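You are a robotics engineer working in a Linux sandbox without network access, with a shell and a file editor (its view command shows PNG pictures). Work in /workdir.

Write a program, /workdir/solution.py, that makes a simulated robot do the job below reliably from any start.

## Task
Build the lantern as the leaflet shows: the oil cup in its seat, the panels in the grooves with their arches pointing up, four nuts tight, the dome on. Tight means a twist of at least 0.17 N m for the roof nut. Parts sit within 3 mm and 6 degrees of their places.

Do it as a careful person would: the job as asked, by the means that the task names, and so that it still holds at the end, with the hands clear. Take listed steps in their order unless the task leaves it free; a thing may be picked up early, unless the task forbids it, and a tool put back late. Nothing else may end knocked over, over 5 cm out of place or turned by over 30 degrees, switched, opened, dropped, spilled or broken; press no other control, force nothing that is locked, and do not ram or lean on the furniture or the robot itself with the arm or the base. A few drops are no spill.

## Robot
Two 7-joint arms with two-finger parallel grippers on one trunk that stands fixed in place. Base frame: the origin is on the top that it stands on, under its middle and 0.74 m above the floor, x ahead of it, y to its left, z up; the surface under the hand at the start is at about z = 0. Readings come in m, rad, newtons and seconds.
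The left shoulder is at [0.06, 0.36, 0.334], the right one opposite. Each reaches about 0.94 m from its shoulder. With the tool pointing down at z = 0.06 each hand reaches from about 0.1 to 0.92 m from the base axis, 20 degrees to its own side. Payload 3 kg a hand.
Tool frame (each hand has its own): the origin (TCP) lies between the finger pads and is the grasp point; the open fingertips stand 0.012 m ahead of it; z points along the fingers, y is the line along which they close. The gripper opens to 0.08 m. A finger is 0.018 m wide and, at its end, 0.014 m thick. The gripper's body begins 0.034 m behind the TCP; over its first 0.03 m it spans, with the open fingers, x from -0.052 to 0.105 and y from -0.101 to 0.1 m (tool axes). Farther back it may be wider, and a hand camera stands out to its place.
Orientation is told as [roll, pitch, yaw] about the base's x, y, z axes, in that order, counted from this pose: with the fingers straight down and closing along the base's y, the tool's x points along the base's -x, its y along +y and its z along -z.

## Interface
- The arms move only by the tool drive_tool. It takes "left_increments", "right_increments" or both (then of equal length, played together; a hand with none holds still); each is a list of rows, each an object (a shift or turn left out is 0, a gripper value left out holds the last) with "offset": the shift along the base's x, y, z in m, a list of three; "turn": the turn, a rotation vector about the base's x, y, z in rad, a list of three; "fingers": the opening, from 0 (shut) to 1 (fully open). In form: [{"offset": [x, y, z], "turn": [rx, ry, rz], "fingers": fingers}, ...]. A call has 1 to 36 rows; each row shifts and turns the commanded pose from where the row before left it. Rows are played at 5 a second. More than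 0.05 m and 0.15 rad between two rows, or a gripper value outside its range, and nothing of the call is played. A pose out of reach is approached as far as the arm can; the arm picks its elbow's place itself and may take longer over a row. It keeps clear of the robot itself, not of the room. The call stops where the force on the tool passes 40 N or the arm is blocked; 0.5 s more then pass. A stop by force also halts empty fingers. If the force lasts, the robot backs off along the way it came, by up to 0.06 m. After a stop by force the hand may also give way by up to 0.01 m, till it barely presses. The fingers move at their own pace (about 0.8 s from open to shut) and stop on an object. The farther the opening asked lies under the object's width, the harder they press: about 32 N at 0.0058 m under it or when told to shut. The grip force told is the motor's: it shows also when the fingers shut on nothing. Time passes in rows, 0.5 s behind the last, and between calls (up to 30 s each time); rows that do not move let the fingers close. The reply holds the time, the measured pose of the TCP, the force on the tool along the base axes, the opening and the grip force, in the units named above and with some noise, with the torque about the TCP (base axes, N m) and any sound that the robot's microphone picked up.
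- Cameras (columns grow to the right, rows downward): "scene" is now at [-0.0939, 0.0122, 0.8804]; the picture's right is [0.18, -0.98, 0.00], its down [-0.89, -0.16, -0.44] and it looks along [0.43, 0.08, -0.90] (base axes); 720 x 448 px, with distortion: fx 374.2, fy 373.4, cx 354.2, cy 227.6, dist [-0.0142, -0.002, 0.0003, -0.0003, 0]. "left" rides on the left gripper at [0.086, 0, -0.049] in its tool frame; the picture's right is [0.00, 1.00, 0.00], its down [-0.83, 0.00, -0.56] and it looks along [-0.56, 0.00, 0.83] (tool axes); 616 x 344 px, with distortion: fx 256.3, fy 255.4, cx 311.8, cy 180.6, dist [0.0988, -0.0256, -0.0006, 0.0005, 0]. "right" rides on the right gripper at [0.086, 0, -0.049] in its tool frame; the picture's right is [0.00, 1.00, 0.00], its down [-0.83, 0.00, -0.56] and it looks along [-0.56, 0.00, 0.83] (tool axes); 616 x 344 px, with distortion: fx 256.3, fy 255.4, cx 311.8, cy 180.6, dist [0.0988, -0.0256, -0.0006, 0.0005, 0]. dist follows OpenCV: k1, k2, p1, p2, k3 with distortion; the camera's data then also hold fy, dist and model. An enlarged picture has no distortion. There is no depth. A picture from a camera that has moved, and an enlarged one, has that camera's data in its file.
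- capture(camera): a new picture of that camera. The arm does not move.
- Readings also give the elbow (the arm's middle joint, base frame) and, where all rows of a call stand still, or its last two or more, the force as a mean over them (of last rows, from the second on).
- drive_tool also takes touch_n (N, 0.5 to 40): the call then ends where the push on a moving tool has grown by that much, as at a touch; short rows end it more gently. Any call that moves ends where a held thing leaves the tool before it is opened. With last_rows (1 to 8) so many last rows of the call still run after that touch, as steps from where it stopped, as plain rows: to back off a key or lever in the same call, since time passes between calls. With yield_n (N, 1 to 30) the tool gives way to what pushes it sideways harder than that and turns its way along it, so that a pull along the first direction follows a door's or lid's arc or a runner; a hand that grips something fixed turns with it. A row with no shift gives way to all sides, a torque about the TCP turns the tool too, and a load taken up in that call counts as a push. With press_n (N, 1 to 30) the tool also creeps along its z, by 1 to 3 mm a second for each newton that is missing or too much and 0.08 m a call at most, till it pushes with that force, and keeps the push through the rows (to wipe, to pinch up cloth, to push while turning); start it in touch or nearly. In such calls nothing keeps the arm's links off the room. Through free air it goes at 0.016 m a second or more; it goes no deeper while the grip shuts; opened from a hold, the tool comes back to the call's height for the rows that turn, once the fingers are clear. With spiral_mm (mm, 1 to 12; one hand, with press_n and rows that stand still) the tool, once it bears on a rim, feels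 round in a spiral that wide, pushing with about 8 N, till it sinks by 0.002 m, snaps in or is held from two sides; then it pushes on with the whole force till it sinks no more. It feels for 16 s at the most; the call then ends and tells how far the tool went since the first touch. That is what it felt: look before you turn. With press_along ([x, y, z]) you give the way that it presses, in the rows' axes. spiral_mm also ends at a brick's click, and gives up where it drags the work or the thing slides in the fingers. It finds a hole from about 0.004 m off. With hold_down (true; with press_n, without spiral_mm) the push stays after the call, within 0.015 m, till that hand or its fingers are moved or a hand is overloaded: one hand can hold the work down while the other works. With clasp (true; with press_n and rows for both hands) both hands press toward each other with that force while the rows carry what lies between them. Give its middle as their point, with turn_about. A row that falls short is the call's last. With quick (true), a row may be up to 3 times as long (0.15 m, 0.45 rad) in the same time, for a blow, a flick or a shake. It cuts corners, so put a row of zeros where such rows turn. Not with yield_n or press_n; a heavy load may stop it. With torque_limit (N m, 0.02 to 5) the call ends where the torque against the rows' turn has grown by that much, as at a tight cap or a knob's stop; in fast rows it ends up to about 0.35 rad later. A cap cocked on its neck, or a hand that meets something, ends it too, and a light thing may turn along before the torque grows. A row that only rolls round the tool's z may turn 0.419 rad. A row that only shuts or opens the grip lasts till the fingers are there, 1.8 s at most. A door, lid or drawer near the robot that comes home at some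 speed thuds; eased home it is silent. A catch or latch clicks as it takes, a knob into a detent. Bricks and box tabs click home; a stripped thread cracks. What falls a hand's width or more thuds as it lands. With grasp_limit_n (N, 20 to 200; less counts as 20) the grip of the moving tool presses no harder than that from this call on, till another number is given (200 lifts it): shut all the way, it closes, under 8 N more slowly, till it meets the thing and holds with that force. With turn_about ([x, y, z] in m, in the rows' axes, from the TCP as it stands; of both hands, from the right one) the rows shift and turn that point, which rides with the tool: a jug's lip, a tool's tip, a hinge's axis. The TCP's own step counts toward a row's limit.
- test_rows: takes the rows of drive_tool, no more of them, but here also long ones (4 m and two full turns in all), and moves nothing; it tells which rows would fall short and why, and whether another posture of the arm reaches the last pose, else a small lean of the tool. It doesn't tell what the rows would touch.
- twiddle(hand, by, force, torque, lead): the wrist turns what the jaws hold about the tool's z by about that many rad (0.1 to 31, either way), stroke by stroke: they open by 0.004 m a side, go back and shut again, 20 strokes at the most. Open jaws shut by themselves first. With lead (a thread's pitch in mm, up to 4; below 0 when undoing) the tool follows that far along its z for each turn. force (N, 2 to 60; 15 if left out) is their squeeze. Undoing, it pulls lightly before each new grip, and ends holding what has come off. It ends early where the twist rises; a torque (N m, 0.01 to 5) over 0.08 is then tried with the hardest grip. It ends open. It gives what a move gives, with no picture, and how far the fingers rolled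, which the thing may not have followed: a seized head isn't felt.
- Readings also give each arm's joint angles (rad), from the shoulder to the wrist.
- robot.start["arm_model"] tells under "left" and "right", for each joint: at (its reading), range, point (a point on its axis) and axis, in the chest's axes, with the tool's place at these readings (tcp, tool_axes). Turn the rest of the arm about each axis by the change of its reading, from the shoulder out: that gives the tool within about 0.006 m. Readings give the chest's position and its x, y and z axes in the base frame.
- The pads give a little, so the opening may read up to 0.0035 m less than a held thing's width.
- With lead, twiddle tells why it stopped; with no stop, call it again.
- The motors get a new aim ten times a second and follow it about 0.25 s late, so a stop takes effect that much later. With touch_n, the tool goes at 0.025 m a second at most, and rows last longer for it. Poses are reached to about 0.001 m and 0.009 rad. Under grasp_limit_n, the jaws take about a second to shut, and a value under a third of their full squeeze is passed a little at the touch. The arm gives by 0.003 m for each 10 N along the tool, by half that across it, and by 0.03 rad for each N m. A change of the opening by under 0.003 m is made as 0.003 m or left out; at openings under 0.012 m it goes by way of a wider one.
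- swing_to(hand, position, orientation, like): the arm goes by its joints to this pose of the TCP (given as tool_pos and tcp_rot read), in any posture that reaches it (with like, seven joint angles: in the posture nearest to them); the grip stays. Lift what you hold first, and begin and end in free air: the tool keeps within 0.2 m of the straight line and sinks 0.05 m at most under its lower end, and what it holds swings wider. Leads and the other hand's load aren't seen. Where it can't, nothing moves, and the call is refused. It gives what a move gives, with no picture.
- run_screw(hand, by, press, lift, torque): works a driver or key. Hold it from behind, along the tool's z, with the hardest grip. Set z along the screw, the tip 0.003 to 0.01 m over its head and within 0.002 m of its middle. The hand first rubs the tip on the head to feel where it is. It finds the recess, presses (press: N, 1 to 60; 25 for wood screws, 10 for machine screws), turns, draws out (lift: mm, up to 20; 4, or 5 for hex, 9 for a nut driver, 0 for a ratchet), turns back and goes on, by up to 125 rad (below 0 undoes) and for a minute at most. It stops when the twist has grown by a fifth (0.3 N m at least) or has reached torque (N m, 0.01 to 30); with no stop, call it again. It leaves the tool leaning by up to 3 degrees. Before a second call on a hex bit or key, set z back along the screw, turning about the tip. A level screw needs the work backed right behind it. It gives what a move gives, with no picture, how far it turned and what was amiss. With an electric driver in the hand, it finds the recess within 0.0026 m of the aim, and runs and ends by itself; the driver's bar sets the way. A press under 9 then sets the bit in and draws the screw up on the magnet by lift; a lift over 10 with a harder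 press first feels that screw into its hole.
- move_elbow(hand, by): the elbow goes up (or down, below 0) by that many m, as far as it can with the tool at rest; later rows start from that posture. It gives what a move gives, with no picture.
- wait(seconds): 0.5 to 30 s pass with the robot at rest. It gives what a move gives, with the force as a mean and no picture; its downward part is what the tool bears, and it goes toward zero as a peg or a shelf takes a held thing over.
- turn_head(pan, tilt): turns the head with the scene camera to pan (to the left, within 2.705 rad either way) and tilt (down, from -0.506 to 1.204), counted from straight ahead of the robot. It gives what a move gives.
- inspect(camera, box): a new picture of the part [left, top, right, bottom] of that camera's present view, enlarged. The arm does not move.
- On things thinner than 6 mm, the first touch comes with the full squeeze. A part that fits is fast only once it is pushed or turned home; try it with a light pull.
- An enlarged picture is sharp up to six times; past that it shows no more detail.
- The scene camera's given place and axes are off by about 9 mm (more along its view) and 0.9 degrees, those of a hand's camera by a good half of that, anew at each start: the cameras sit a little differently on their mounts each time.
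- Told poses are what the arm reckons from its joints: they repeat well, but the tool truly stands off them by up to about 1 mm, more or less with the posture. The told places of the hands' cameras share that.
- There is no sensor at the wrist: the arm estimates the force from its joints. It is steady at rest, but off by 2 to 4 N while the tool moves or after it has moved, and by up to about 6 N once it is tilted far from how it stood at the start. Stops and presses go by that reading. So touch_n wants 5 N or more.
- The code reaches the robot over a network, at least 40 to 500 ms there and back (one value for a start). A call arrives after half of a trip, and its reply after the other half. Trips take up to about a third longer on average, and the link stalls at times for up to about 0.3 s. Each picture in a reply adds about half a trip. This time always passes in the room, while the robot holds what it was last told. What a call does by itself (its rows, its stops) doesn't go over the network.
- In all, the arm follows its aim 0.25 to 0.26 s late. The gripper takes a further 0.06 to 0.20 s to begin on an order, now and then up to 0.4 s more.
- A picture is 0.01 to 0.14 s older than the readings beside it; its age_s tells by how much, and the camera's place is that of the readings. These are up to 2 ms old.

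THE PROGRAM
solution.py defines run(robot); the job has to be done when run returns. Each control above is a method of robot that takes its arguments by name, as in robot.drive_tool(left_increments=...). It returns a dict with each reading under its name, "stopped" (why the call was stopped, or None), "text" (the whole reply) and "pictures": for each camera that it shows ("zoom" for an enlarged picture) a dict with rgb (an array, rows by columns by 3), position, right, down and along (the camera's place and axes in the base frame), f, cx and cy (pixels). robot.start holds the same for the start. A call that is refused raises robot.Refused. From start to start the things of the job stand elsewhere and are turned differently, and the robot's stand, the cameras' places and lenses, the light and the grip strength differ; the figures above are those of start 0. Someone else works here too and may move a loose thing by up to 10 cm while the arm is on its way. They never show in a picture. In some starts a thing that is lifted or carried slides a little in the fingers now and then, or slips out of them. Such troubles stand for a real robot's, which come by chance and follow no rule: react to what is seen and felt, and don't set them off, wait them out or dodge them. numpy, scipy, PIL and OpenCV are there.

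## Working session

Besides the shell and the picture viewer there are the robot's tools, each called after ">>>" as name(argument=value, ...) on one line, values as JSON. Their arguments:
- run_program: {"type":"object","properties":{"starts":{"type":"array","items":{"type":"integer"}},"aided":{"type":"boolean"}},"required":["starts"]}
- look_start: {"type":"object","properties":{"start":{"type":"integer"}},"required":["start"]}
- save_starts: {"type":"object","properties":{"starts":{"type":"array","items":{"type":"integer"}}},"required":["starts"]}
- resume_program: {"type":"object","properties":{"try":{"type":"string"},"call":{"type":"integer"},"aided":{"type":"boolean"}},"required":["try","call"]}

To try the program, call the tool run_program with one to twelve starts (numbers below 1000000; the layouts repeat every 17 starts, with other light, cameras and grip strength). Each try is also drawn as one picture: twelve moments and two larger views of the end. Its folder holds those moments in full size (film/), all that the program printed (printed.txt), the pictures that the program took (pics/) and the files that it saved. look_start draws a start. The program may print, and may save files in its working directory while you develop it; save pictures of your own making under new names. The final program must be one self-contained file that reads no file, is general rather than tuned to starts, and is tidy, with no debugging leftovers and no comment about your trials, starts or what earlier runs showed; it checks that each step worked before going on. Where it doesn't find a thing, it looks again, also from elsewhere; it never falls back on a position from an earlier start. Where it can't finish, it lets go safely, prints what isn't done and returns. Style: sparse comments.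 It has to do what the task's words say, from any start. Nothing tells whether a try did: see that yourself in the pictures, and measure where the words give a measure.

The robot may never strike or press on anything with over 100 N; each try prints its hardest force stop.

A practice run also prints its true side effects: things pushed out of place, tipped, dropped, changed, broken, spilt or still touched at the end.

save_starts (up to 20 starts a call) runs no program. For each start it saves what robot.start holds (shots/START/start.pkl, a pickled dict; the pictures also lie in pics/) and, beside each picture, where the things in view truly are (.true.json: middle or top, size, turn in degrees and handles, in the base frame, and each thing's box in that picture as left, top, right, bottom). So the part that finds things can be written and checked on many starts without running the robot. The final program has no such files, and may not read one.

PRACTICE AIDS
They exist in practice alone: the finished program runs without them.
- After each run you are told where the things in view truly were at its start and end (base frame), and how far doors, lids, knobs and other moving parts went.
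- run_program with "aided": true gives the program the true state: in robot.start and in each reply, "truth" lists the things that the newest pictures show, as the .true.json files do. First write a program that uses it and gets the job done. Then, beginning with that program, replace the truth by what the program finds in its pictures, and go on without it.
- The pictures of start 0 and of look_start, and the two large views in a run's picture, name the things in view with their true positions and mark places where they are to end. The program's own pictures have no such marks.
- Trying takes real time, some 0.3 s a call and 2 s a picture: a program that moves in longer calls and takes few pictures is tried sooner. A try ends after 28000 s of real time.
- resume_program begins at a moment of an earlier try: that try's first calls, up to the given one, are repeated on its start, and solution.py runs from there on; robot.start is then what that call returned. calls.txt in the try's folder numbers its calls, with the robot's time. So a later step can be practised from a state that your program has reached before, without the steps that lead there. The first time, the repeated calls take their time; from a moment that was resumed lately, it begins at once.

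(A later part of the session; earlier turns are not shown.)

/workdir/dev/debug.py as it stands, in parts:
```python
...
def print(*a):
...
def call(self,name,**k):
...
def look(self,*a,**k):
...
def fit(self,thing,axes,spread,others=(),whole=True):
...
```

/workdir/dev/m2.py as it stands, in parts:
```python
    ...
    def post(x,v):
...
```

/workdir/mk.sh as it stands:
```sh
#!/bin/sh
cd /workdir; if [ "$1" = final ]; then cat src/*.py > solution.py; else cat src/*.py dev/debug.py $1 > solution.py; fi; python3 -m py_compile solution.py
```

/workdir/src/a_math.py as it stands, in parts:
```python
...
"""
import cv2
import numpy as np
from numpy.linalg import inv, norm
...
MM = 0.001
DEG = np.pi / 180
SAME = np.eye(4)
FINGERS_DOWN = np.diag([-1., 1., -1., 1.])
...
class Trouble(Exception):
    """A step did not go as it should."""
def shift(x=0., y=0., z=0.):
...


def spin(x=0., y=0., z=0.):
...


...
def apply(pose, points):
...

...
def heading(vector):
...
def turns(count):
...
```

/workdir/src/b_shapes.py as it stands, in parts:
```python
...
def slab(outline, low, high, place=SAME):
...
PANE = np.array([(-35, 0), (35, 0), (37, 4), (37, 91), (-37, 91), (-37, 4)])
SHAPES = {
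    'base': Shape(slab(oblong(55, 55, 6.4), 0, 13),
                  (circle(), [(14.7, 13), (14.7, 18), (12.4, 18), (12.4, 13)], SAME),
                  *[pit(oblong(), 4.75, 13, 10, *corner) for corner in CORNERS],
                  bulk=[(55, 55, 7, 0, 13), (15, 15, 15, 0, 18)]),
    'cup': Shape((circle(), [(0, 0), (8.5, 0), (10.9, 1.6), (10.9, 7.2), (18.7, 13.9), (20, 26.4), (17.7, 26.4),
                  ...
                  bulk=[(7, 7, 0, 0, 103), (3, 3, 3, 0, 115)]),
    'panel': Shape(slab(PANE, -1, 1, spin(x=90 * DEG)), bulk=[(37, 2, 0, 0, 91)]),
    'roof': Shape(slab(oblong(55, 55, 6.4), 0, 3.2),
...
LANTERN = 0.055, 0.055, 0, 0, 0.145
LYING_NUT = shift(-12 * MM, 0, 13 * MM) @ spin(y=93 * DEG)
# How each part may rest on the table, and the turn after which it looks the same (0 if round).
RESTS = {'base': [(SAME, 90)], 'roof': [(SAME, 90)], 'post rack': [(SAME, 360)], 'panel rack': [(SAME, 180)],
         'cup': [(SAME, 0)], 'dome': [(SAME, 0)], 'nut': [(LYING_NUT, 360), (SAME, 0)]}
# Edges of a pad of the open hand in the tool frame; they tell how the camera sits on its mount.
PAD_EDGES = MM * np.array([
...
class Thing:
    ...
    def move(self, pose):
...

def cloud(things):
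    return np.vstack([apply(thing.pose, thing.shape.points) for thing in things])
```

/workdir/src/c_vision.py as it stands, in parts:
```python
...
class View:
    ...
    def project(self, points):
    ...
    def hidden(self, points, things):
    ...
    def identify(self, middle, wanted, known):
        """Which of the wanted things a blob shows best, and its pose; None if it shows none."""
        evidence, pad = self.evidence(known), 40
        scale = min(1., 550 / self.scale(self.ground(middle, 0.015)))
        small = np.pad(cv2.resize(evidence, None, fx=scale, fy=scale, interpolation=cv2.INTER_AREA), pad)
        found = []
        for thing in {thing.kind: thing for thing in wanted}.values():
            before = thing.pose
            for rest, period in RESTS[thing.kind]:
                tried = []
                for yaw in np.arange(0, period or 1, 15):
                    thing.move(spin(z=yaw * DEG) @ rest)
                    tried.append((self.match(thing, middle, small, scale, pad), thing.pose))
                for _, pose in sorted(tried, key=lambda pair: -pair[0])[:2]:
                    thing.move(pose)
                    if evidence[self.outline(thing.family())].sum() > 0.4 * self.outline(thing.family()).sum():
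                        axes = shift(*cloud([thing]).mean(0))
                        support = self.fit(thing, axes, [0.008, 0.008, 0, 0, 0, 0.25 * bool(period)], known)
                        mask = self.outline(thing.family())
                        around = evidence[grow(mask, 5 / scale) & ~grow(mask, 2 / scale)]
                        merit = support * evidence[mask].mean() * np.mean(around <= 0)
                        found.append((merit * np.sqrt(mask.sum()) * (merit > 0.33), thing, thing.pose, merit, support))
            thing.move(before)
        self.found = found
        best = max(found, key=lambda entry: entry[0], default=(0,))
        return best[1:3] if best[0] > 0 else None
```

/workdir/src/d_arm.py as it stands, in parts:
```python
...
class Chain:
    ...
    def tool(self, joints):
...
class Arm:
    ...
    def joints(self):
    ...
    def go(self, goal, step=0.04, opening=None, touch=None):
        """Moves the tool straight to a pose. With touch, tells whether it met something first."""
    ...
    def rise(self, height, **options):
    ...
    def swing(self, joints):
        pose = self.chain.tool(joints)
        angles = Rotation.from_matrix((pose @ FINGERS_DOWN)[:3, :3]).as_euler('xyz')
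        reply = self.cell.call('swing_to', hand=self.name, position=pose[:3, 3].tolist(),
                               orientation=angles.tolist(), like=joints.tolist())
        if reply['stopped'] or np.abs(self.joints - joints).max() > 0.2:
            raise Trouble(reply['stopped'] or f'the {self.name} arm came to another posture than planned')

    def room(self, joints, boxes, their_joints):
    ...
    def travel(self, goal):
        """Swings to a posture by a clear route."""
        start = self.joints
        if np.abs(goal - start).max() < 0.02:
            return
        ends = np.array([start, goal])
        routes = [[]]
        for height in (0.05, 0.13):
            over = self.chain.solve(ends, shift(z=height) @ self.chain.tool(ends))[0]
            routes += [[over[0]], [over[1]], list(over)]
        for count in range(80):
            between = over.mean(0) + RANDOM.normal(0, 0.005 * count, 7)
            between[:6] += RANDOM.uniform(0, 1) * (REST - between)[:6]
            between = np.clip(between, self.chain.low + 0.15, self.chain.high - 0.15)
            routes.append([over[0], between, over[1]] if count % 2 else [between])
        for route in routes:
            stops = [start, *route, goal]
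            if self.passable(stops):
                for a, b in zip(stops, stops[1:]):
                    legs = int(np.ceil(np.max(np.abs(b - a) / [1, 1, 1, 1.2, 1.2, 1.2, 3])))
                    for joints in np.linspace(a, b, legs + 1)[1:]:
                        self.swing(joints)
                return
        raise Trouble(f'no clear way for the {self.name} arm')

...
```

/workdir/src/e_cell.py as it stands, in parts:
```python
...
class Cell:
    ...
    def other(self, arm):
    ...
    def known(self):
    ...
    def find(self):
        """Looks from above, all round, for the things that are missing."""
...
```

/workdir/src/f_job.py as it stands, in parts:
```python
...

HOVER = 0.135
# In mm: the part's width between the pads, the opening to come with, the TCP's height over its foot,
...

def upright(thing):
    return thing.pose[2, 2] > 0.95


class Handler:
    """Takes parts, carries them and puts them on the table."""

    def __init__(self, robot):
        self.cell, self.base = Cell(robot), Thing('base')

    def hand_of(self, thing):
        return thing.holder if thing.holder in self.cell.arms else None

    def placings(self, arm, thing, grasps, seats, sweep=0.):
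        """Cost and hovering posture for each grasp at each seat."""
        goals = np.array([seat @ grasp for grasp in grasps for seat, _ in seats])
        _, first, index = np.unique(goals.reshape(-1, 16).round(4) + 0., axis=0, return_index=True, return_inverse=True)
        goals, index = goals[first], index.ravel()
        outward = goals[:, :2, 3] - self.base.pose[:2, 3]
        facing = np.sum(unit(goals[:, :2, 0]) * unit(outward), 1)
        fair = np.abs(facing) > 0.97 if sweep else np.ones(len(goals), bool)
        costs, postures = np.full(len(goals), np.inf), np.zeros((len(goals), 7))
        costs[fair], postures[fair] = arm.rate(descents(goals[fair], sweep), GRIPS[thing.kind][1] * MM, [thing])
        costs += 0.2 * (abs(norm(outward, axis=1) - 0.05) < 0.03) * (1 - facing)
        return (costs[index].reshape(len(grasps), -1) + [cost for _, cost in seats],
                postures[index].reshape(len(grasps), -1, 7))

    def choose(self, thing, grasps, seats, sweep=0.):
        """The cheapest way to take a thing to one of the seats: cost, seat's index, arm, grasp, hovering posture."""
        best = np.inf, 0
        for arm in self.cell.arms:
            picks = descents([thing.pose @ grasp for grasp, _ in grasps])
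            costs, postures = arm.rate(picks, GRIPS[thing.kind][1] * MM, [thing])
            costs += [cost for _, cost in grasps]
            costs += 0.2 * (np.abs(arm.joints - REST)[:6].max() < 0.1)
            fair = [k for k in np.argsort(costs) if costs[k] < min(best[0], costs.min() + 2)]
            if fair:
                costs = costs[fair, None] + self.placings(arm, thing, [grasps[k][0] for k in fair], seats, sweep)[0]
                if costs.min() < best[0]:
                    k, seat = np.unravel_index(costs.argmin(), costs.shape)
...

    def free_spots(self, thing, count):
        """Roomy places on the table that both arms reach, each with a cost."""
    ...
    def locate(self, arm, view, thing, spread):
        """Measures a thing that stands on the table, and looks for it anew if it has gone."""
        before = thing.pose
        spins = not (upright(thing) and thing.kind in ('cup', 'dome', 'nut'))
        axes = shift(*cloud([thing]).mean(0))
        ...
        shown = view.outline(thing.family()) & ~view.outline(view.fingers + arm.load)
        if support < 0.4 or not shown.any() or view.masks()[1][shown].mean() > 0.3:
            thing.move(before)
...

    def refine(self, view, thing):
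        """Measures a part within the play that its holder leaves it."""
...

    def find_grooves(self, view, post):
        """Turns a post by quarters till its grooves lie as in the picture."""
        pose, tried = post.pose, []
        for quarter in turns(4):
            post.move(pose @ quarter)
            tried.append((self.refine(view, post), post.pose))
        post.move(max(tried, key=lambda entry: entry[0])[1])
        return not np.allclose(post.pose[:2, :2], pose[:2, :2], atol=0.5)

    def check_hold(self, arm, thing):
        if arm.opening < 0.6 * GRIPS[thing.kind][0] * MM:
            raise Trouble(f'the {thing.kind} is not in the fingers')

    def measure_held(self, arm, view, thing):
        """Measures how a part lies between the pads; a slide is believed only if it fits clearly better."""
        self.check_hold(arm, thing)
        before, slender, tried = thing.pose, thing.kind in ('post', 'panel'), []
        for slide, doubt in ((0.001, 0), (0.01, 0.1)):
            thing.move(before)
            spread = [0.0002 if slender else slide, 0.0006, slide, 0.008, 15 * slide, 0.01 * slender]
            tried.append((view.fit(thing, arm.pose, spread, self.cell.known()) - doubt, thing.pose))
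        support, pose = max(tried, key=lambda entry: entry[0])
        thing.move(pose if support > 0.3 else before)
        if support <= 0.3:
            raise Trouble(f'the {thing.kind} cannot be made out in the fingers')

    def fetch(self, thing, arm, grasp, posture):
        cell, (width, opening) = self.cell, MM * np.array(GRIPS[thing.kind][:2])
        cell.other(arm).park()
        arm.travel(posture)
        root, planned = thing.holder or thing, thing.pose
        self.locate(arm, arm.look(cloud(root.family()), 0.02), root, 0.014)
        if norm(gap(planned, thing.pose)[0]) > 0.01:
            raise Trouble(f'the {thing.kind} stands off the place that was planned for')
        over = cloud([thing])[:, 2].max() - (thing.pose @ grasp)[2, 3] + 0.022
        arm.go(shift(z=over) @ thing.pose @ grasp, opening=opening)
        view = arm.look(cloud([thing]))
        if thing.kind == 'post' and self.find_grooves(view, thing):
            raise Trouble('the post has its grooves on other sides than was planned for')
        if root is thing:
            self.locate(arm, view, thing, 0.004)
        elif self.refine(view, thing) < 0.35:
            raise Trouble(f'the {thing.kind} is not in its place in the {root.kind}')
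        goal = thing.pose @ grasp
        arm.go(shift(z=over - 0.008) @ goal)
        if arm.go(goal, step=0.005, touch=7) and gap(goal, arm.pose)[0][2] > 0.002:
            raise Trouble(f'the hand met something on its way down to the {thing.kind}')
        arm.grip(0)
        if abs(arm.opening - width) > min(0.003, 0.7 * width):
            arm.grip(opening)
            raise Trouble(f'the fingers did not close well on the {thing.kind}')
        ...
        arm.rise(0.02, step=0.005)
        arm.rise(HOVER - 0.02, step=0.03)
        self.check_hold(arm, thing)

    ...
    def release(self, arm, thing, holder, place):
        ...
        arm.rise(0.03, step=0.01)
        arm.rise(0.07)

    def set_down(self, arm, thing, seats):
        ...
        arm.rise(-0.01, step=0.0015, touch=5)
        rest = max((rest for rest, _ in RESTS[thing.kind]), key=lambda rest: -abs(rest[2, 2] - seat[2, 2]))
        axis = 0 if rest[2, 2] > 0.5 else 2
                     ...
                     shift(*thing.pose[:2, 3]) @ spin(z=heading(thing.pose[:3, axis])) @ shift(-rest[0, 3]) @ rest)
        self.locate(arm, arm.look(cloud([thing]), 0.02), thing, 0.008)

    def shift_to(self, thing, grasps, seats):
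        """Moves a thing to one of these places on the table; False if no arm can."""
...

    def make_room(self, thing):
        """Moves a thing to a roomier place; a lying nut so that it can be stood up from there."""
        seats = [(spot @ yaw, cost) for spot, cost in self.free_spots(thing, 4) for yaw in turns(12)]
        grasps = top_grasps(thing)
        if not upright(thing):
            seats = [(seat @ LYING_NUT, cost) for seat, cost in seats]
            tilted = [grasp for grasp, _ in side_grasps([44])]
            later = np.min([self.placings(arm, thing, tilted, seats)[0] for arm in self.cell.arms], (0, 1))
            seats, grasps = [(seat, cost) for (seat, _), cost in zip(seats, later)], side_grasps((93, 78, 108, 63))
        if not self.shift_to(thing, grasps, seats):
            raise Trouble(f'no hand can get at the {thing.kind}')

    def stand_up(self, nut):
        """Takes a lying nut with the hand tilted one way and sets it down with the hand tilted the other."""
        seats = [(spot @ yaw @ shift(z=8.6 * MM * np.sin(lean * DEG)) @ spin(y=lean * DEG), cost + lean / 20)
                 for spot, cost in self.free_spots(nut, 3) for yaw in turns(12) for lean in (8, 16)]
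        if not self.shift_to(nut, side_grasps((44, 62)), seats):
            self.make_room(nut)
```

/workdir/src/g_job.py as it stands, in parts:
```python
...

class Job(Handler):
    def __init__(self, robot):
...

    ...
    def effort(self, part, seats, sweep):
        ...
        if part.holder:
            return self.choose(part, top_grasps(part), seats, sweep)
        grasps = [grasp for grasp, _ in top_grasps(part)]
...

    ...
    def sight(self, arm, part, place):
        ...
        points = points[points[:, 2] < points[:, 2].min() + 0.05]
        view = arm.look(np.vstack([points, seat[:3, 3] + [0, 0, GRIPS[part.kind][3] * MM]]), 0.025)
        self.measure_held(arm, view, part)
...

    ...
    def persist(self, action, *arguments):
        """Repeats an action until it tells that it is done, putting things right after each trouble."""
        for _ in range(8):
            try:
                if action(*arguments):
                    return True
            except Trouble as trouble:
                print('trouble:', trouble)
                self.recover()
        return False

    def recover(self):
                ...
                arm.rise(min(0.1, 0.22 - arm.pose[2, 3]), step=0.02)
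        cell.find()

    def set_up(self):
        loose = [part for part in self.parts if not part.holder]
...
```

```bash
cd /workdir; cp -r src src_old2; python3 - <<'P'
import re
def sub(f,a,b,n=1):
    s=open(f).read(); assert a in s,(f,a); open(f,'w').write(s.replace(a,b) if n==0 else s.replace(a,b,n))
B='src/b_shapes.py'
sub(B,"slab(PANE, -1, 1,","slab(PANE, -1.2, 1.2,")
sub(B,'''LYING_NUT = shift(-12 * MM, 0, 13 * MM) @ spin(y=93 * DEG)
# How each part may rest on the table, and the turn after which it looks the same (0 if round).
RESTS = {'base': [(SAME, 90)], 'roof': [(SAME, 90)], 'post rack': [(SAME, 360)], 'panel rack': [(SAME, 180)],
         'cup': [(SAME, 0)], 'dome': [(SAME, 0)], 'nut': [(LYING_NUT, 360), (SAME, 0)]}
''','''ROUND = 'cup', 'nut', 'dome'


def resting(kind, tilt, roll=0):
    """Pose of a part that lies on the table at the origin, tipped over by this angle."""
    pose = spin(y=tilt * DEG) @ spin(z=roll * DEG)
    points = apply(pose, SHAPES[kind].points)
    return shift(-(points[:, 0].min() + points[:, 0].max()) / 2, 0, -points[:, 2].min()) @ pose


RESTS = {kind: [SAME] for kind in SHAPES}
RESTS['nut'] += [resting('nut', 93), resting('nut', 124)]
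RESTS['post'] = [resting('post', 90)]
RESTS['panel'] = [resting('panel', 90, 90)]
''')
sub(B,'''def cloud(things):''','''def upright(thing):
    return thing.pose[2, 2] > 0.95


def cloud(things):''')
C='src/c_vision.py'
sub(C,'''            for rest, period in RESTS[thing.kind]:
                tried = []
''','''            for rest in RESTS[thing.kind]:
                tried, period = [], 360 if thing.load or rest is not SAME else 90 * (thing.kind not in ROUND)
''')
D='src/d_arm.py'
sub(D,'''                    for joints in np.linspace(a, b, legs + 1)[1:]:
                        self.swing(joints)
''','''                    for joints in np.linspace(a, b, legs + 1)[1:]:
                        self.swing(joints)
''')
sub(D,'''        pose = self.chain.tool(joints)
        angles = Rotation.from_matrix((pose @ FINGERS_DOWN)[:3, :3]).as_euler('xyz')
        reply = self.cell.call('swing_to', hand=self.name, position=pose[:3, 3].tolist(),
                               orientation=angles.tolist(), like=joints.tolist())
        if reply['stopped'] or np.abs(self.joints - joints).max() > 0.2:
            raise Trouble(reply['stopped'] or f'the {self.name} arm came to another posture than planned')
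''','''        """Goes to a posture by the joints; if that is refused, the tool is driven along the first part of the way."""
        pose = self.chain.tool(joints)
        angles = Rotation.from_matrix((pose @ FINGERS_DOWN)[:3, :3]).as_euler('xyz')
        for between in np.linspace(self.joints, joints, 4)[1:]:
            try:
                stopped = self.cell.call('swing_to', hand=self.name, position=pose[:3, 3].tolist(),
                                         orientation=angles.tolist(), like=joints.tolist())['stopped']
            except Trouble:
                self.go(self.chain.tool(between))
                continue
            if stopped or np.abs(self.joints - joints).max() > 0.2:
                raise Trouble(stopped or f'the {self.name} arm came to another posture than planned')
            return
''')
F='src/f_job.py'
s=open(F).read()
a=s.index('HOVER = 0.135'); b=s.index('class Handler')
s=s[:a]+'''# The part's width between the pads, the opening to come with, the TCP's height over its foot, how far
# over its seat it can first touch and how high it is lifted; then the tilts that the hand may have.
Grip = namedtuple('Grip', 'width opening height entry hover tilts')
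GRIPS = {kind: Grip(*MM * np.array(sizes), tilts) for kind, sizes, tilts in (
    ('base', (29.4, 44, 26, 0, 80), (0, -15, 15)),
    ('cup', (39.5, 60, 25, 5, 80), (0, -20, 20, 35)),
    ('post', (14, 28, 91, 11, 135), (0, -20, 20, 35)),
    ('panel', (2, 20, 83, 92, 135), (0, -12, 12)),
    ('roof', (54, 74, 19.5, 12, 80), (0, -15, 15)),
    ('nut', (25, 40, 16.5, 9, 70), (0, -20, 20)),
    ('dome', (15, 36, 66, 7, 70), (0, -20, 20, 35)))}
STROKE = 0.835  # a nut is turned to and fro by this angle, so that the fingers miss the roof's collar


def top_grasps(thing, tilts=None):
    """Tool poses in the part's frame, each with a cost."""
    grip = GRIPS[thing.kind]
    return [(yaw @ shift(z=grip.height - 5e-5 * abs(tilt)) @ spin(y=tilt * DEG) @ FINGERS_DOWN, abs(tilt) / 25)
            for yaw in turns({'post': 4, 'panel': 2}.get(thing.kind, 24)) for tilt in tilts or grip.tilts]


def side_grasps(leans):
    """Grasps of a lying nut from above its tip, with the tool this far from the nut's axis."""
    return [(shift(z=14.5 * MM) @ spin(y=-lean * DEG) @ roll @ FINGERS_DOWN @ shift(z=-6 * MM), 0.)
            for lean in leans for roll in turns(2)]


def descents(thing, goals, sweep=0.):
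    """Key poses of the way down to each goal, from the goal up."""
    goals, hover = np.array(goals), GRIPS[thing.kind].hover
    twists = [goals @ spin(z=angle) for angle in (-sweep, sweep) if sweep]
    return np.stack(twists + [shift(z=hover * part) @ goals for part in (0, 0.25, 0.6, 1)], 1)


def tilt_of(pose):
    return np.arccos(np.clip(pose[2, 2], -1, 1)) / DEG


'''+s[b:]
s=s.replace("descents(goals[fair], sweep), GRIPS[thing.kind][1] * MM","descents(thing, goals[fair], sweep), GRIPS[thing.kind].opening")
s=s.replace("descents([thing.pose","descents(thing, [thing.pose").replace("GRIPS[thing.kind][1] * MM","GRIPS[thing.kind].opening").replace("GRIPS[thing.kind][0] * MM","GRIPS[thing.kind].width")
s=s.replace("thing.kind in ('cup', 'dome', 'nut')","thing.kind in ROUND").replace("if support < 0.4 or","if support < 0.25 or")
a=s.index('    def find_grooves'); b=s.index('    def fetch')
s=s[:a]+'''    def find_grooves(self, view, post):
        """Turns a post by quarters till its grooves lie as the notches in its top; tells whether it had to."""
        contrasts = np.full(4, np.nan)
        for k, side in enumerate(turns(4)):
            levels = []
            for across in ((-0.8, 0, 0.8), (-3.5, 3.5)):
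                spots = apply(post.pose @ side, MM * np.array([(x, y, 103.2) for x in (4.2, 5.2, 6.2) for y in across]))
                pixels = view.project(spots[~view.hidden(spots, [post])])
                if len(pixels) > 2:
                    levels.append(np.median(map_coordinates(view.image.mean(2), pixels.T[::-1], order=1)))
            if len(levels) == 2:
                contrasts[k] = abs(levels[0] / levels[1] - 1)
        votes = np.nan_to_num(contrasts / np.nanmax([*contrasts, 0.2]) - 0.5)
        quarter = np.argmax(votes + np.roll(votes, -1) + [0.3, 0, 0, 0])
        post.move(post.pose @ turns(4)[quarter])
        return quarter > 0

    def holds(self, arm, thing):
        return arm.opening > 0.3 * GRIPS[thing.kind].width

    def check_hold(self, arm, thing):
        if not self.holds(arm, thing):
            raise Trouble(f'the {thing.kind} is not in the fingers')

    def measure_held(self, arm, view, thing):
        """Measures how a part lies between the pads; a slide is believed only if it fits clearly better."""
        self.check_hold(arm, thing)
        before, slender, tried = thing.pose, thing.kind in ('post', 'panel'), []
        for drop, play, doubt in ((0, 0.001, 0), (0.004, 0.004, 0.1), (0.012, 0.004, 0.13)):
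            if all(support < 0.9 - doubt for support, _ in tried):
                thing.move(shift(z=-drop) @ before)
                spread = [0.0002 if slender else play, 0.0006, play, 0.008, (15 if slender else 40) * play, 0.01 * slender]
                tried.append((view.fit(thing, arm.pose, spread, self.cell.known()) - doubt, thing.pose))
        support, pose = max(tried, key=lambda entry: entry[0])
        thing.move(pose if support > 0.25 else before)
        if support <= 0.25:
            raise Trouble(f'the {thing.kind} cannot be made out in the fingers')

'''+s[b:]
s=s.replace("cell, (width, opening) = self.cell, MM * np.array(GRIPS[thing.kind][:2])","cell, (width, opening) = self.cell, GRIPS[thing.kind][:2]")
s=s.replace('''        if thing.kind == 'post' and self.find_grooves(view, thing):
            raise Trouble('the post has its grooves on other sides than was planned for')
        if root is thing:
            self.locate(arm, view, thing, 0.004)
        elif self.refine(view, thing) < 0.35:
            raise Trouble(f'the {thing.kind} is not in its place in the {root.kind}')
''','''        if root is thing:
            self.locate(arm, view, thing, 0.004)
        elif self.refine(view, thing) < 0.35:
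            raise Trouble(f'the {thing.kind} is not in its place in the {root.kind}')
        elif thing.kind == 'post' and self.find_grooves(view, thing):
            raise Trouble('the post has its grooves on other sides than was planned for')
''')
s=s.replace("arm.rise(HOVER - 0.02, step=0.03)","arm.rise(GRIPS[thing.kind].hover - 0.02, step=0.03)")
s=s.replace("arm.rise(0.07)","arm.rise(0.04)")
a=s.index("        rest = max((rest for rest"); b=s.index("        self.locate(arm, arm.look(cloud([thing]), 0.02), thing, 0.008)")
s=s[:a]+'''        rest = min(RESTS[thing.kind], key=lambda rest: abs(tilt_of(rest) - tilt_of(seat)))
        axis, middle = 0 if rest is SAME else 2, apply(thing.pose @ inv(rest), rest[:3, 3] * [0, 0, 1])
        self.release(arm, thing, None, shift(*middle[:2]) @ spin(z=heading(thing.pose[:3, axis])) @ rest)
'''+s[b:]
a=s.index("    def make_room")
s=s[:a]+'''    def make_room(self, thing):
        """Moves a thing to a roomier place; a lying nut so that it can be stood up from there."""
        seats = [(spot @ yaw, cost) for spot, cost in self.free_spots(thing, 4) for yaw in turns(12)]
        grasps = top_grasps(thing)
        if not upright(thing):
            seats = [(seat @ resting('nut', 93), cost) for seat, cost in seats]
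            tilted = [grasp for grasp, _ in side_grasps([44])]
            later = np.min([self.placings(arm, thing, tilted, seats)[0] for arm in self.cell.arms], (0, 1))
            seats, grasps = [(seat, cost) for (seat, _), cost in zip(seats, later)], side_grasps((93, 78, 108, 63))
        if not self.shift_to(thing, grasps, seats):
            raise Trouble(f'no hand can get at the {thing.kind}')

    def stand_up(self, nut):
        """Takes a lying nut with the hand tilted one way and sets it down with the hand tilted the other."""
        seats = [(spot @ yaw @ shift(z=8.6 * MM * np.sin(lean * DEG)) @ spin(y=lean * DEG), cost + lean / 20)
                 for spot, cost in self.free_spots(nut, 3) for yaw in turns(12) for lean in (8, 16)]
        if not self.shift_to(nut, side_grasps((44, 62)), seats):
            self.make_room(nut)
'''
open(F,'w').write(s)
G='src/g_job.py'
s=open(G).read()
s=s.replace("GRIPS[part.kind][3] * MM","GRIPS[part.kind].entry")
s=s.replace("top_grasps(part)","seat_grasps(part)")
s=s.replace('''class Job(Handler):''','''def seat_grasps(part):
    return top_grasps(part, (0,) if part.kind == 'nut' else None)


class Job(Handler):''')
s=s.replace('''                if arm.opening < 0.6 * GRIPS[thing.kind][0] * MM:
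''','''                arm.grip(0)
                if not self.holds(arm, thing):
''')
s=s.replace('''        cell.find()

    def set_up''','''        cell.find()

    def set_up''')
s=s.replace('''            try:
                if action(*arguments):
                    return True
            except Trouble as trouble:
                print('trouble:', trouble)
                self.recover()
''','''            try:
                if troubled:
                    self.recover()
                troubled = False
                if action(*arguments):
                    return True
            except Trouble as trouble:
                print('trouble:', trouble)
                troubled = True
''').replace('''        for _ in range(8):
            try:''','''        troubled = False
        for _ in range(8):
            try:''')
open(G,'w').write(s)
sub('src/a_math.py','import cv2\n','from collections import namedtuple\n\nimport cv2\n')
P
grep -n "LYING_NUT\|HOVER\|def upright" src/*.py dev/debug.py; ./mk.sh; cat dev/p1.py | head -40
```

```text
src/b_shapes.py:139:def upright(thing):
exec(open('/workdir/dev/lib.py').read())
import json
class R:
    class Refused(Exception): pass
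def truth_of(s):
    out=[]
    for f in glob.glob(f'/workdir/shots/{s}/pics/*.true.json'):
        d=json.load(open(f)); d=d if isinstance(d,list) else d['things']
        for t in d:
            if not any(u['name']==t['name'] and norm(np.subtract(u['centre'],t['centre']))<.01 for u in out): out.append(t)
    return out
if __name__=='__main__':
    r=R(); r.start=pickle.load(open('shots/5/start.pkl','rb'))
    job=Job(r); c=job.cell
    c.fixtures=[(shift(0.745 + 0.995), (1, 3, 0, -1, 3)), (shift(y=0.62 + 1), (3, 1, 0, -1, 3)),(shift(-0.02), (0.07, 0.05, 0.05, 0, 0.9)), (shift(0.02), (0.07, 0.04, 0.02, 0, 0.2))]
    job.base.move(shift(.38,-.11)); c.things=[job.base]
    arm=c.arms[1]
    g=top_grasps(job.posts[0]); goals=[job.base.pose@s@g[0][0] for s in POST_SEATS]
    paths=descents(goals); print(arm.rate(paths,.028))
    ch=arm.chain
    j,ok=ch.solve(ch.guesses(paths[:,0]),paths[:,0],20); print(j,ok)
    print((arm.room(j,c.boxes(),REST)*1000).round().astype(int))
    print((arm.room(REST[None],c.boxes(),REST)*1000).round().astype(int))
    job.base.move(shift(.38,-.11)); job.racks[0].move(shift(.2,.21)@spin(z=-119*DEG)); job.racks[1].move(shift(.53,.14)@spin(z=-74*DEG)); c.things=[job.base,*job.racks]
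    site=job.base.pose
    for thing,places,sweep in [(job.posts[0], POST_SEATS, 0), (job.panels[0], job.panel_seats(range(4))[::2], 0),(job.nuts[0], [seat @ shift(z=0.106) for seat in POST_SEATS], STROKE)]:
        grasps = [grasp for grasp, cost in top_grasps(thing) if not cost][::3 if sweep else 1]
        for arm in c.arms:
            t=time.time(); print(thing.kind,arm.name,job.placings(arm,thing,grasps,[(site@p,0.) for p in places],sweep)[0].T,time.time()-t)
    print('----')
    arm=c.arms[0]; ch=arm.chain
    print(ch.tool(REST))
    goal=site@POST_SEATS[0]@top_grasps(job.posts[0])[0][0]; print(goal)
    G=np.array([goal]*12)
    j,ok=ch.solve(ch.guesses(G),G,20); rm=arm.room(j,c.boxes(),REST)
    print(np.c_[j,ok,rm.min(1),rm.argmin(1)])
    print('====')
    b=ch.balls(j[0]); print(np.c_[b,ch.radii,distance(b,c.boxes())])
    o=c.arms[1].chain; print(o.balls(REST)); print(o.tool(REST))
```

```bash
cd /workdir; python3 - <<'P'
def sub(f,a,b,n=1):
    s=open(f).read(); assert a in s,(f,a); open(f,'w').write(s.replace(a,b) if n==0 else s.replace(a,b,n))
F='src/f_job.py'
sub(F,"grip.height - 5e-5 * abs(tilt)","grip.height")
sub(F,"(0, -15, 15)","(0, -12, 12)",0)
sub(F,'''        axis, middle = 0 if rest is SAME else 2, apply(thing.pose @ inv(rest), rest[:3, 3] * [0, 0, 1])
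        self.release(arm, thing, None, shift(*middle[:2]) @ spin(z=heading(thing.pose[:3, axis])) @ rest)
''','''        spot = thing.pose @ inv(rest)
        self.release(arm, thing, None, shift(*spot[:2, 3]) @ spin(z=heading(spot[:3, 0])) @ rest)
''')
P
./mk.sh
```

```text
(no output)
```

>>> run_program(starts=[5,9], aided=true)

```text
start 5: the program ran to its end; ended at 1204 s after 608 calls; force stops 0; side effects: none; picture: runs/024_start5/film.png
truly, at the start (base frame, m): lantern base middle [0.376, -0.107, 0.009], turned 178.0 degrees; oil cup middle [0.197, -0.096, 0.013], turned -85.0 degrees; lantern roof middle [0.548, -0.047, 0.009], turned -95.0 degrees; grooved post middle [0.242, 0.28, 0.064], turned -119.0 degrees; pierced panel middle [0.471, 0.125, 0.052], turned -74.0 degrees; grooved post middle [0.216, 0.234, 0.064], turned -119.0 degrees; pierced panel middle [0.509, 0.136, 0.052], turned -74.0 degrees; grooved post middle [0.191, 0.189, 0.064], turned -119.0 degrees; pierced panel middle [0.547, 0.147, 0.052], turned -74.0 degrees; grooved post middle [0.166, 0.143, 0.064], turned -119.0 degrees; pierced panel middle [0.586, 0.159, 0.052], turned -74.0 degrees; lantern dome middle [0.305, -0.319, 0.039], turned 112.0 degrees; roof nut middle [0.254, -0.408, 0.012], turned -40.0 degrees; roof nut middle [0.456, -0.311, 0.012], turned 172.0 degrees; roof nut middle [0.248, -0.173, 0.012], turned -165.0 degrees; roof nut middle [0.3, -0.204, 0.012], turned 79.0 degrees
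truly, at the end (base frame, m): lantern base middle [0.376, -0.107, 0.009], turned 178.0 degrees; lantern roof middle [0.376, -0.106, 0.114], turned -2.0 degrees; grooved post middle [0.418, -0.067, 0.06], turned 174.0 degrees; pierced panel middle [0.375, -0.148, 0.059], turned -1.0 degrees; grooved post middle [0.336, -0.064, 0.06], turned -96.0 degrees; pierced panel middle [0.335, -0.106, 0.059], turned -91.0 degrees; grooved post middle [0.415, -0.149, 0.06], turned 86.0 degrees; pierced panel middle [0.417, -0.108, 0.059], turned -91.0 degrees; grooved post middle [0.334, -0.146, 0.06], turned -6.0 degrees; pierced panel middle [0.378, -0.066, 0.059], turned -1.0 degrees; lantern dome middle [0.376, -0.106, 0.155], turned 139.0 degrees; roof nut middle [0.415, -0.149, 0.125], turned 4.0 degrees; roof nut middle [0.336, -0.064, 0.125], turned -131.0 degrees; roof nut middle [0.418, -0.068, 0.125], turned 79.0 degrees; roof nut middle [0.334, -0.146, 0.126], turned 15.0 degrees
[340] trouble: the panel is not in its place in the panel rack

start 9: the program ran to its end; ended at 1315 s after 607 calls; force stops 0; side effects: none; picture: runs/024_start9/film.png
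truly, at the start (base frame, m): lantern base middle [0.421, 0.089, 0.009], turned 27.0 degrees; oil cup middle [0.565, -0.041, 0.013], turned -167.0 degrees; lantern roof middle [0.202, 0.027, 0.009], turned 130.0 degrees; grooved post middle [0.286, 0.325, 0.064], turned -106.0 degrees; pierced panel middle [0.394, 0.272, 0.052], turned -86.0 degrees; grooved post middle [0.271, 0.275, 0.064], turned -106.0 degrees; pierced panel middle [0.434, 0.275, 0.052], turned -86.0 degrees; grooved post middle [0.257, 0.225, 0.064], turned -106.0 degrees; pierced panel middle [0.474, 0.278, 0.052], turned -86.0 degrees; grooved post middle [0.243, 0.175, 0.064], turned -106.0 degrees; pierced panel middle [0.514, 0.281, 0.052], turned -86.0 degrees; lantern dome middle [0.243, -0.24, 0.039], turned -162.0 degrees; roof nut middle [0.417, -0.174, 0.012], turned -174.0 degrees; roof nut middle [0.381, -0.125, 0.012], turned -166.0 degrees; roof nut middle [0.319, -0.314, 0.012], turned -119.0 degrees; roof nut middle [0.326, -0.419, 0.012], turned -106.0 degrees
truly, at the end (base frame, m): lantern base middle [0.421, 0.089, 0.009], turned 27.0 degrees; oil cup middle [0.42, 0.088, 0.026], turned 161.0 degrees; lantern roof middle [0.421, 0.089, 0.114], turned -153.0 degrees; grooved post middle [0.439, 0.144, 0.06], turned -157.0 degrees; grooved post middle [0.476, 0.071, 0.06], turned 114.0 degrees; grooved post middle [0.403, 0.034, 0.06], turned 23.0 degrees; pierced panel middle [0.44, 0.052, 0.059], turned -152.0 degrees; grooved post middle [0.366, 0.107, 0.06], turned -67.0 degrees; pierced panel middle [0.384, 0.07, 0.059], turned -63.0 degrees; lantern dome middle [0.421, 0.088, 0.155], turned -60.0 degrees; roof nut middle [0.403, 0.034, 0.125], turned 142.0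 degrees; roof nut middle [0.366, 0.107, 0.125], turned 141.0 degrees; roof nut middle [0.476, 0.071, 0.125], turned 118.0 degrees; roof nut middle [0.439, 0.144, 0.125], turned -173.0 degrees
```

View /workdir/runs/024_start5/film.png

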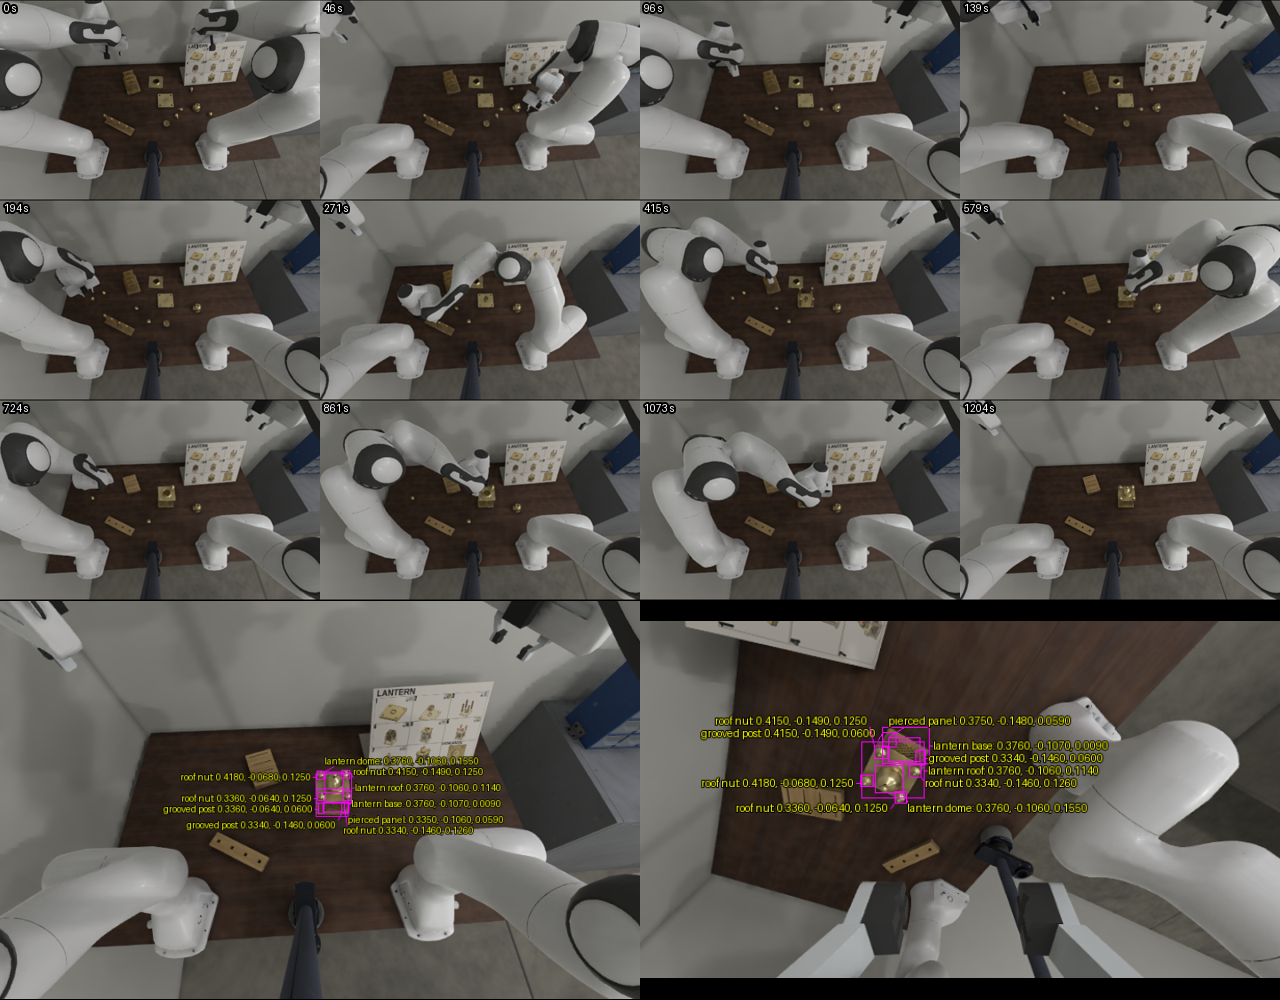

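```bash
cd /workdir; for r in 024_start5 024_start9; do grep "STOP\|HEARD\|##\|END" runs/$r/log.txt | cut -c1-150 | awk '{printf "%s | ", $0} END {print ""}' | sed 's/## //g; s/twiddle None/tw/g; s/the twist at the wrist rose to the torque asked for/TIGHT/g'; done
```

```text
[23 26s] site cost 2.40568315428364 | [172 253s] cup left [ 0.6 -0.5 -0.6] [2.6 0.9 2. ] | [196 285s] post left [ 0.4  0.9 -1.4] [ 1.5 -1.  -0.4] | [217 313s] post left [-0.3 -0.1 -0.4] [ 0.  -1.6 -0.4] | [241 342s] post left [-0.7  0.5 -0.7] [ 0.7  0.4 -1.5] | [262 371s] post left [-0.3  0.8 -2.2] [-1.4 -0.3 -0.5] | [286 403s] panel left [ 0.9 -0.6 -0. ] [1.1 0.1 0.1] | [309 434s] panel left [0.4 0.4 0.5] [-0.1  0.6  0.1] | [332 463s] panel left [ 0.4 -0.2 -0.1] [0.8 0.7 1.2] | [340 470s] trouble: the panel is not in its place in the panel rack | [360 498s] panel left [ 0.4  0.3 -0.7] [1.2 1.7 1.4] | [383 528s] roof left [ 0.2 -0.5 -0.1] [ 1.2 -0.8 -1.5] | [407 560s] nut landed 7.5 | [408 563s] nut turned 7.1 | [409 579s] nut left [ 1.8 -2.3  5.7] [-1.4  2.3  4.9] | [420 649s] tw | [423 660s] tw | [426 672s] tw | [429 684s] tw | [432 701s] STOP twiddle TIGHT | [432 701s] twiddle TIGHT | [456 735s] nut landed 6.4 | [457 738s] nut turned 6.4 | [457 738s] nut left [-1.4  0.5  6.4] [2.  2.3 5.5] | [468 808s] tw | [471 820s] tw | [474 832s] tw | [477 844s] tw | [480 861s] STOP twiddle TIGHT | [480 861s] twiddle TIGHT | [503 892s] nut landed 6.4 | [504 895s] nut turned 6.2 | [504 895s] nut left [-1.8 -2.1  6.2] [1.  0.5 2.8] | [515 963s] tw | [518 974s] tw | [521 986s] tw | [524 998s] tw | [527 1014s] STOP twiddle TIGHT | [527 1014s] twiddle TIGHT | [553 1049s] nut landed 6.8 | [554 1052s] nut turned 6.5 | [554 1052s] nut left [-1.2  0.4  6.5] [3.8 0.3 3. ] | [565 1122s] tw | [568 1134s] tw | [571 1146s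] tw | [574 1165s] STOP twiddle TIGHT | [574 1165s] twiddle TIGHT | [596 1191s] dome left [ 0.3 -0.1  3.7] [ 1.4 -0.1 -1. ] | [603 1198s] dome left [0.2 0.3 2.9] [ 1.7  0.  -0.8] | [608 1204s] END cpu 89.219646892 | 
[22 28s] site cost 0.9715184549797183 | [159 272s] cup left [-0.4 -0.7 -0.4] [ 0.2 -0.2  0.8] | [183 312s] post left [0.3 0.4 9.1] [-0.3  1.6  0.5] | [190 319s] post left [0.6 0.2 8.6] [-1.   1.2  1.2] | [197 327s] post left [0.5 0.4 8.2] [0.8 0.9 1.8] | [204 336s] post left [-0.3  0.2 -2.6] [0.3 1.1 1.2] | [227 369s] post left [-0.3 -0.  -1.2] [-0.8  2.3  0.9] | [250 406s] post left [-0.2  0.3 -0.9] [-0.5  2.1  0. ] | [272 438s] post left [ 0.3  0.  -1.2] [-0.1  1.   4.9] | [296 473s] panel left [0.2 0.6 0.1] [0.3 0.2 1.5] | [320 511s] panel left [0.7 0.7 0.8] [0.8 1.1 2. ] | [344 548s] panel left [ 0.1 -0.2  0.8] [-0.4  0.1  0.8] | [369 587s] panel left [ 0.3 -1.   0. ] [ 1.4 -2.6  0.8] | [391 622s] roof left [ 0.   0.3 -0.4] [-1.1  0.7 -1.3] | [414 656s] nut landed 6.7 | [415 659s] nut turned 6.2 | [415 659s] nut left [ 0.1 -1.   6.2] [1.  0.8 3.4] | [426 734s] tw | [429 746s] tw | [432 758s] tw | [435 770s] tw | [438 788s] STOP twiddle TIGHT | [438 788s] twiddle TIGHT | [461 821s] nut landed 6.6 | [462 825s] nut turned 6.4 | [462 825s] nut left [0.2 0.3 6.4] [-0.7 -1.7  4.1] | [473 898s] tw | [476 910s] tw | [479 922s] tw | [482 942s] STOP twiddle TIGHT | [482 942s] twiddle TIGHT | [506 976s] nut landed 6.9 | [507 979s] nut turned 6.7 | [507 979s] nut left [ 0.7 -0.4  6.7] [-3.7 -1.2  3.6] | [518 1051s] tw | [521 1064s] tw | [524 1076s] tw | [527 1088s] tw | [530 1105s] STOP twiddle TIGHT | [530 1105s] twiddle TIGHT | [556 1146s] nut landed 6.1 | [557 1149s] nut turned 5.4 | [557 1149s] nut left [-2.1 -3.1  5.4] [1.5 1.4 1.9] | [568 1221s] tw | [571 1234s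] tw | [574 1246s] tw | [577 1258s] tw | [580 1275s] STOP twiddle TIGHT | [580 1275s] twiddle TIGHT | [602 1308s] dome left [ 0.6 -0.9 -0. ] [-1.1 -0.1 -1.6] | [607 1315s] END cpu 84.030623751 | 
```

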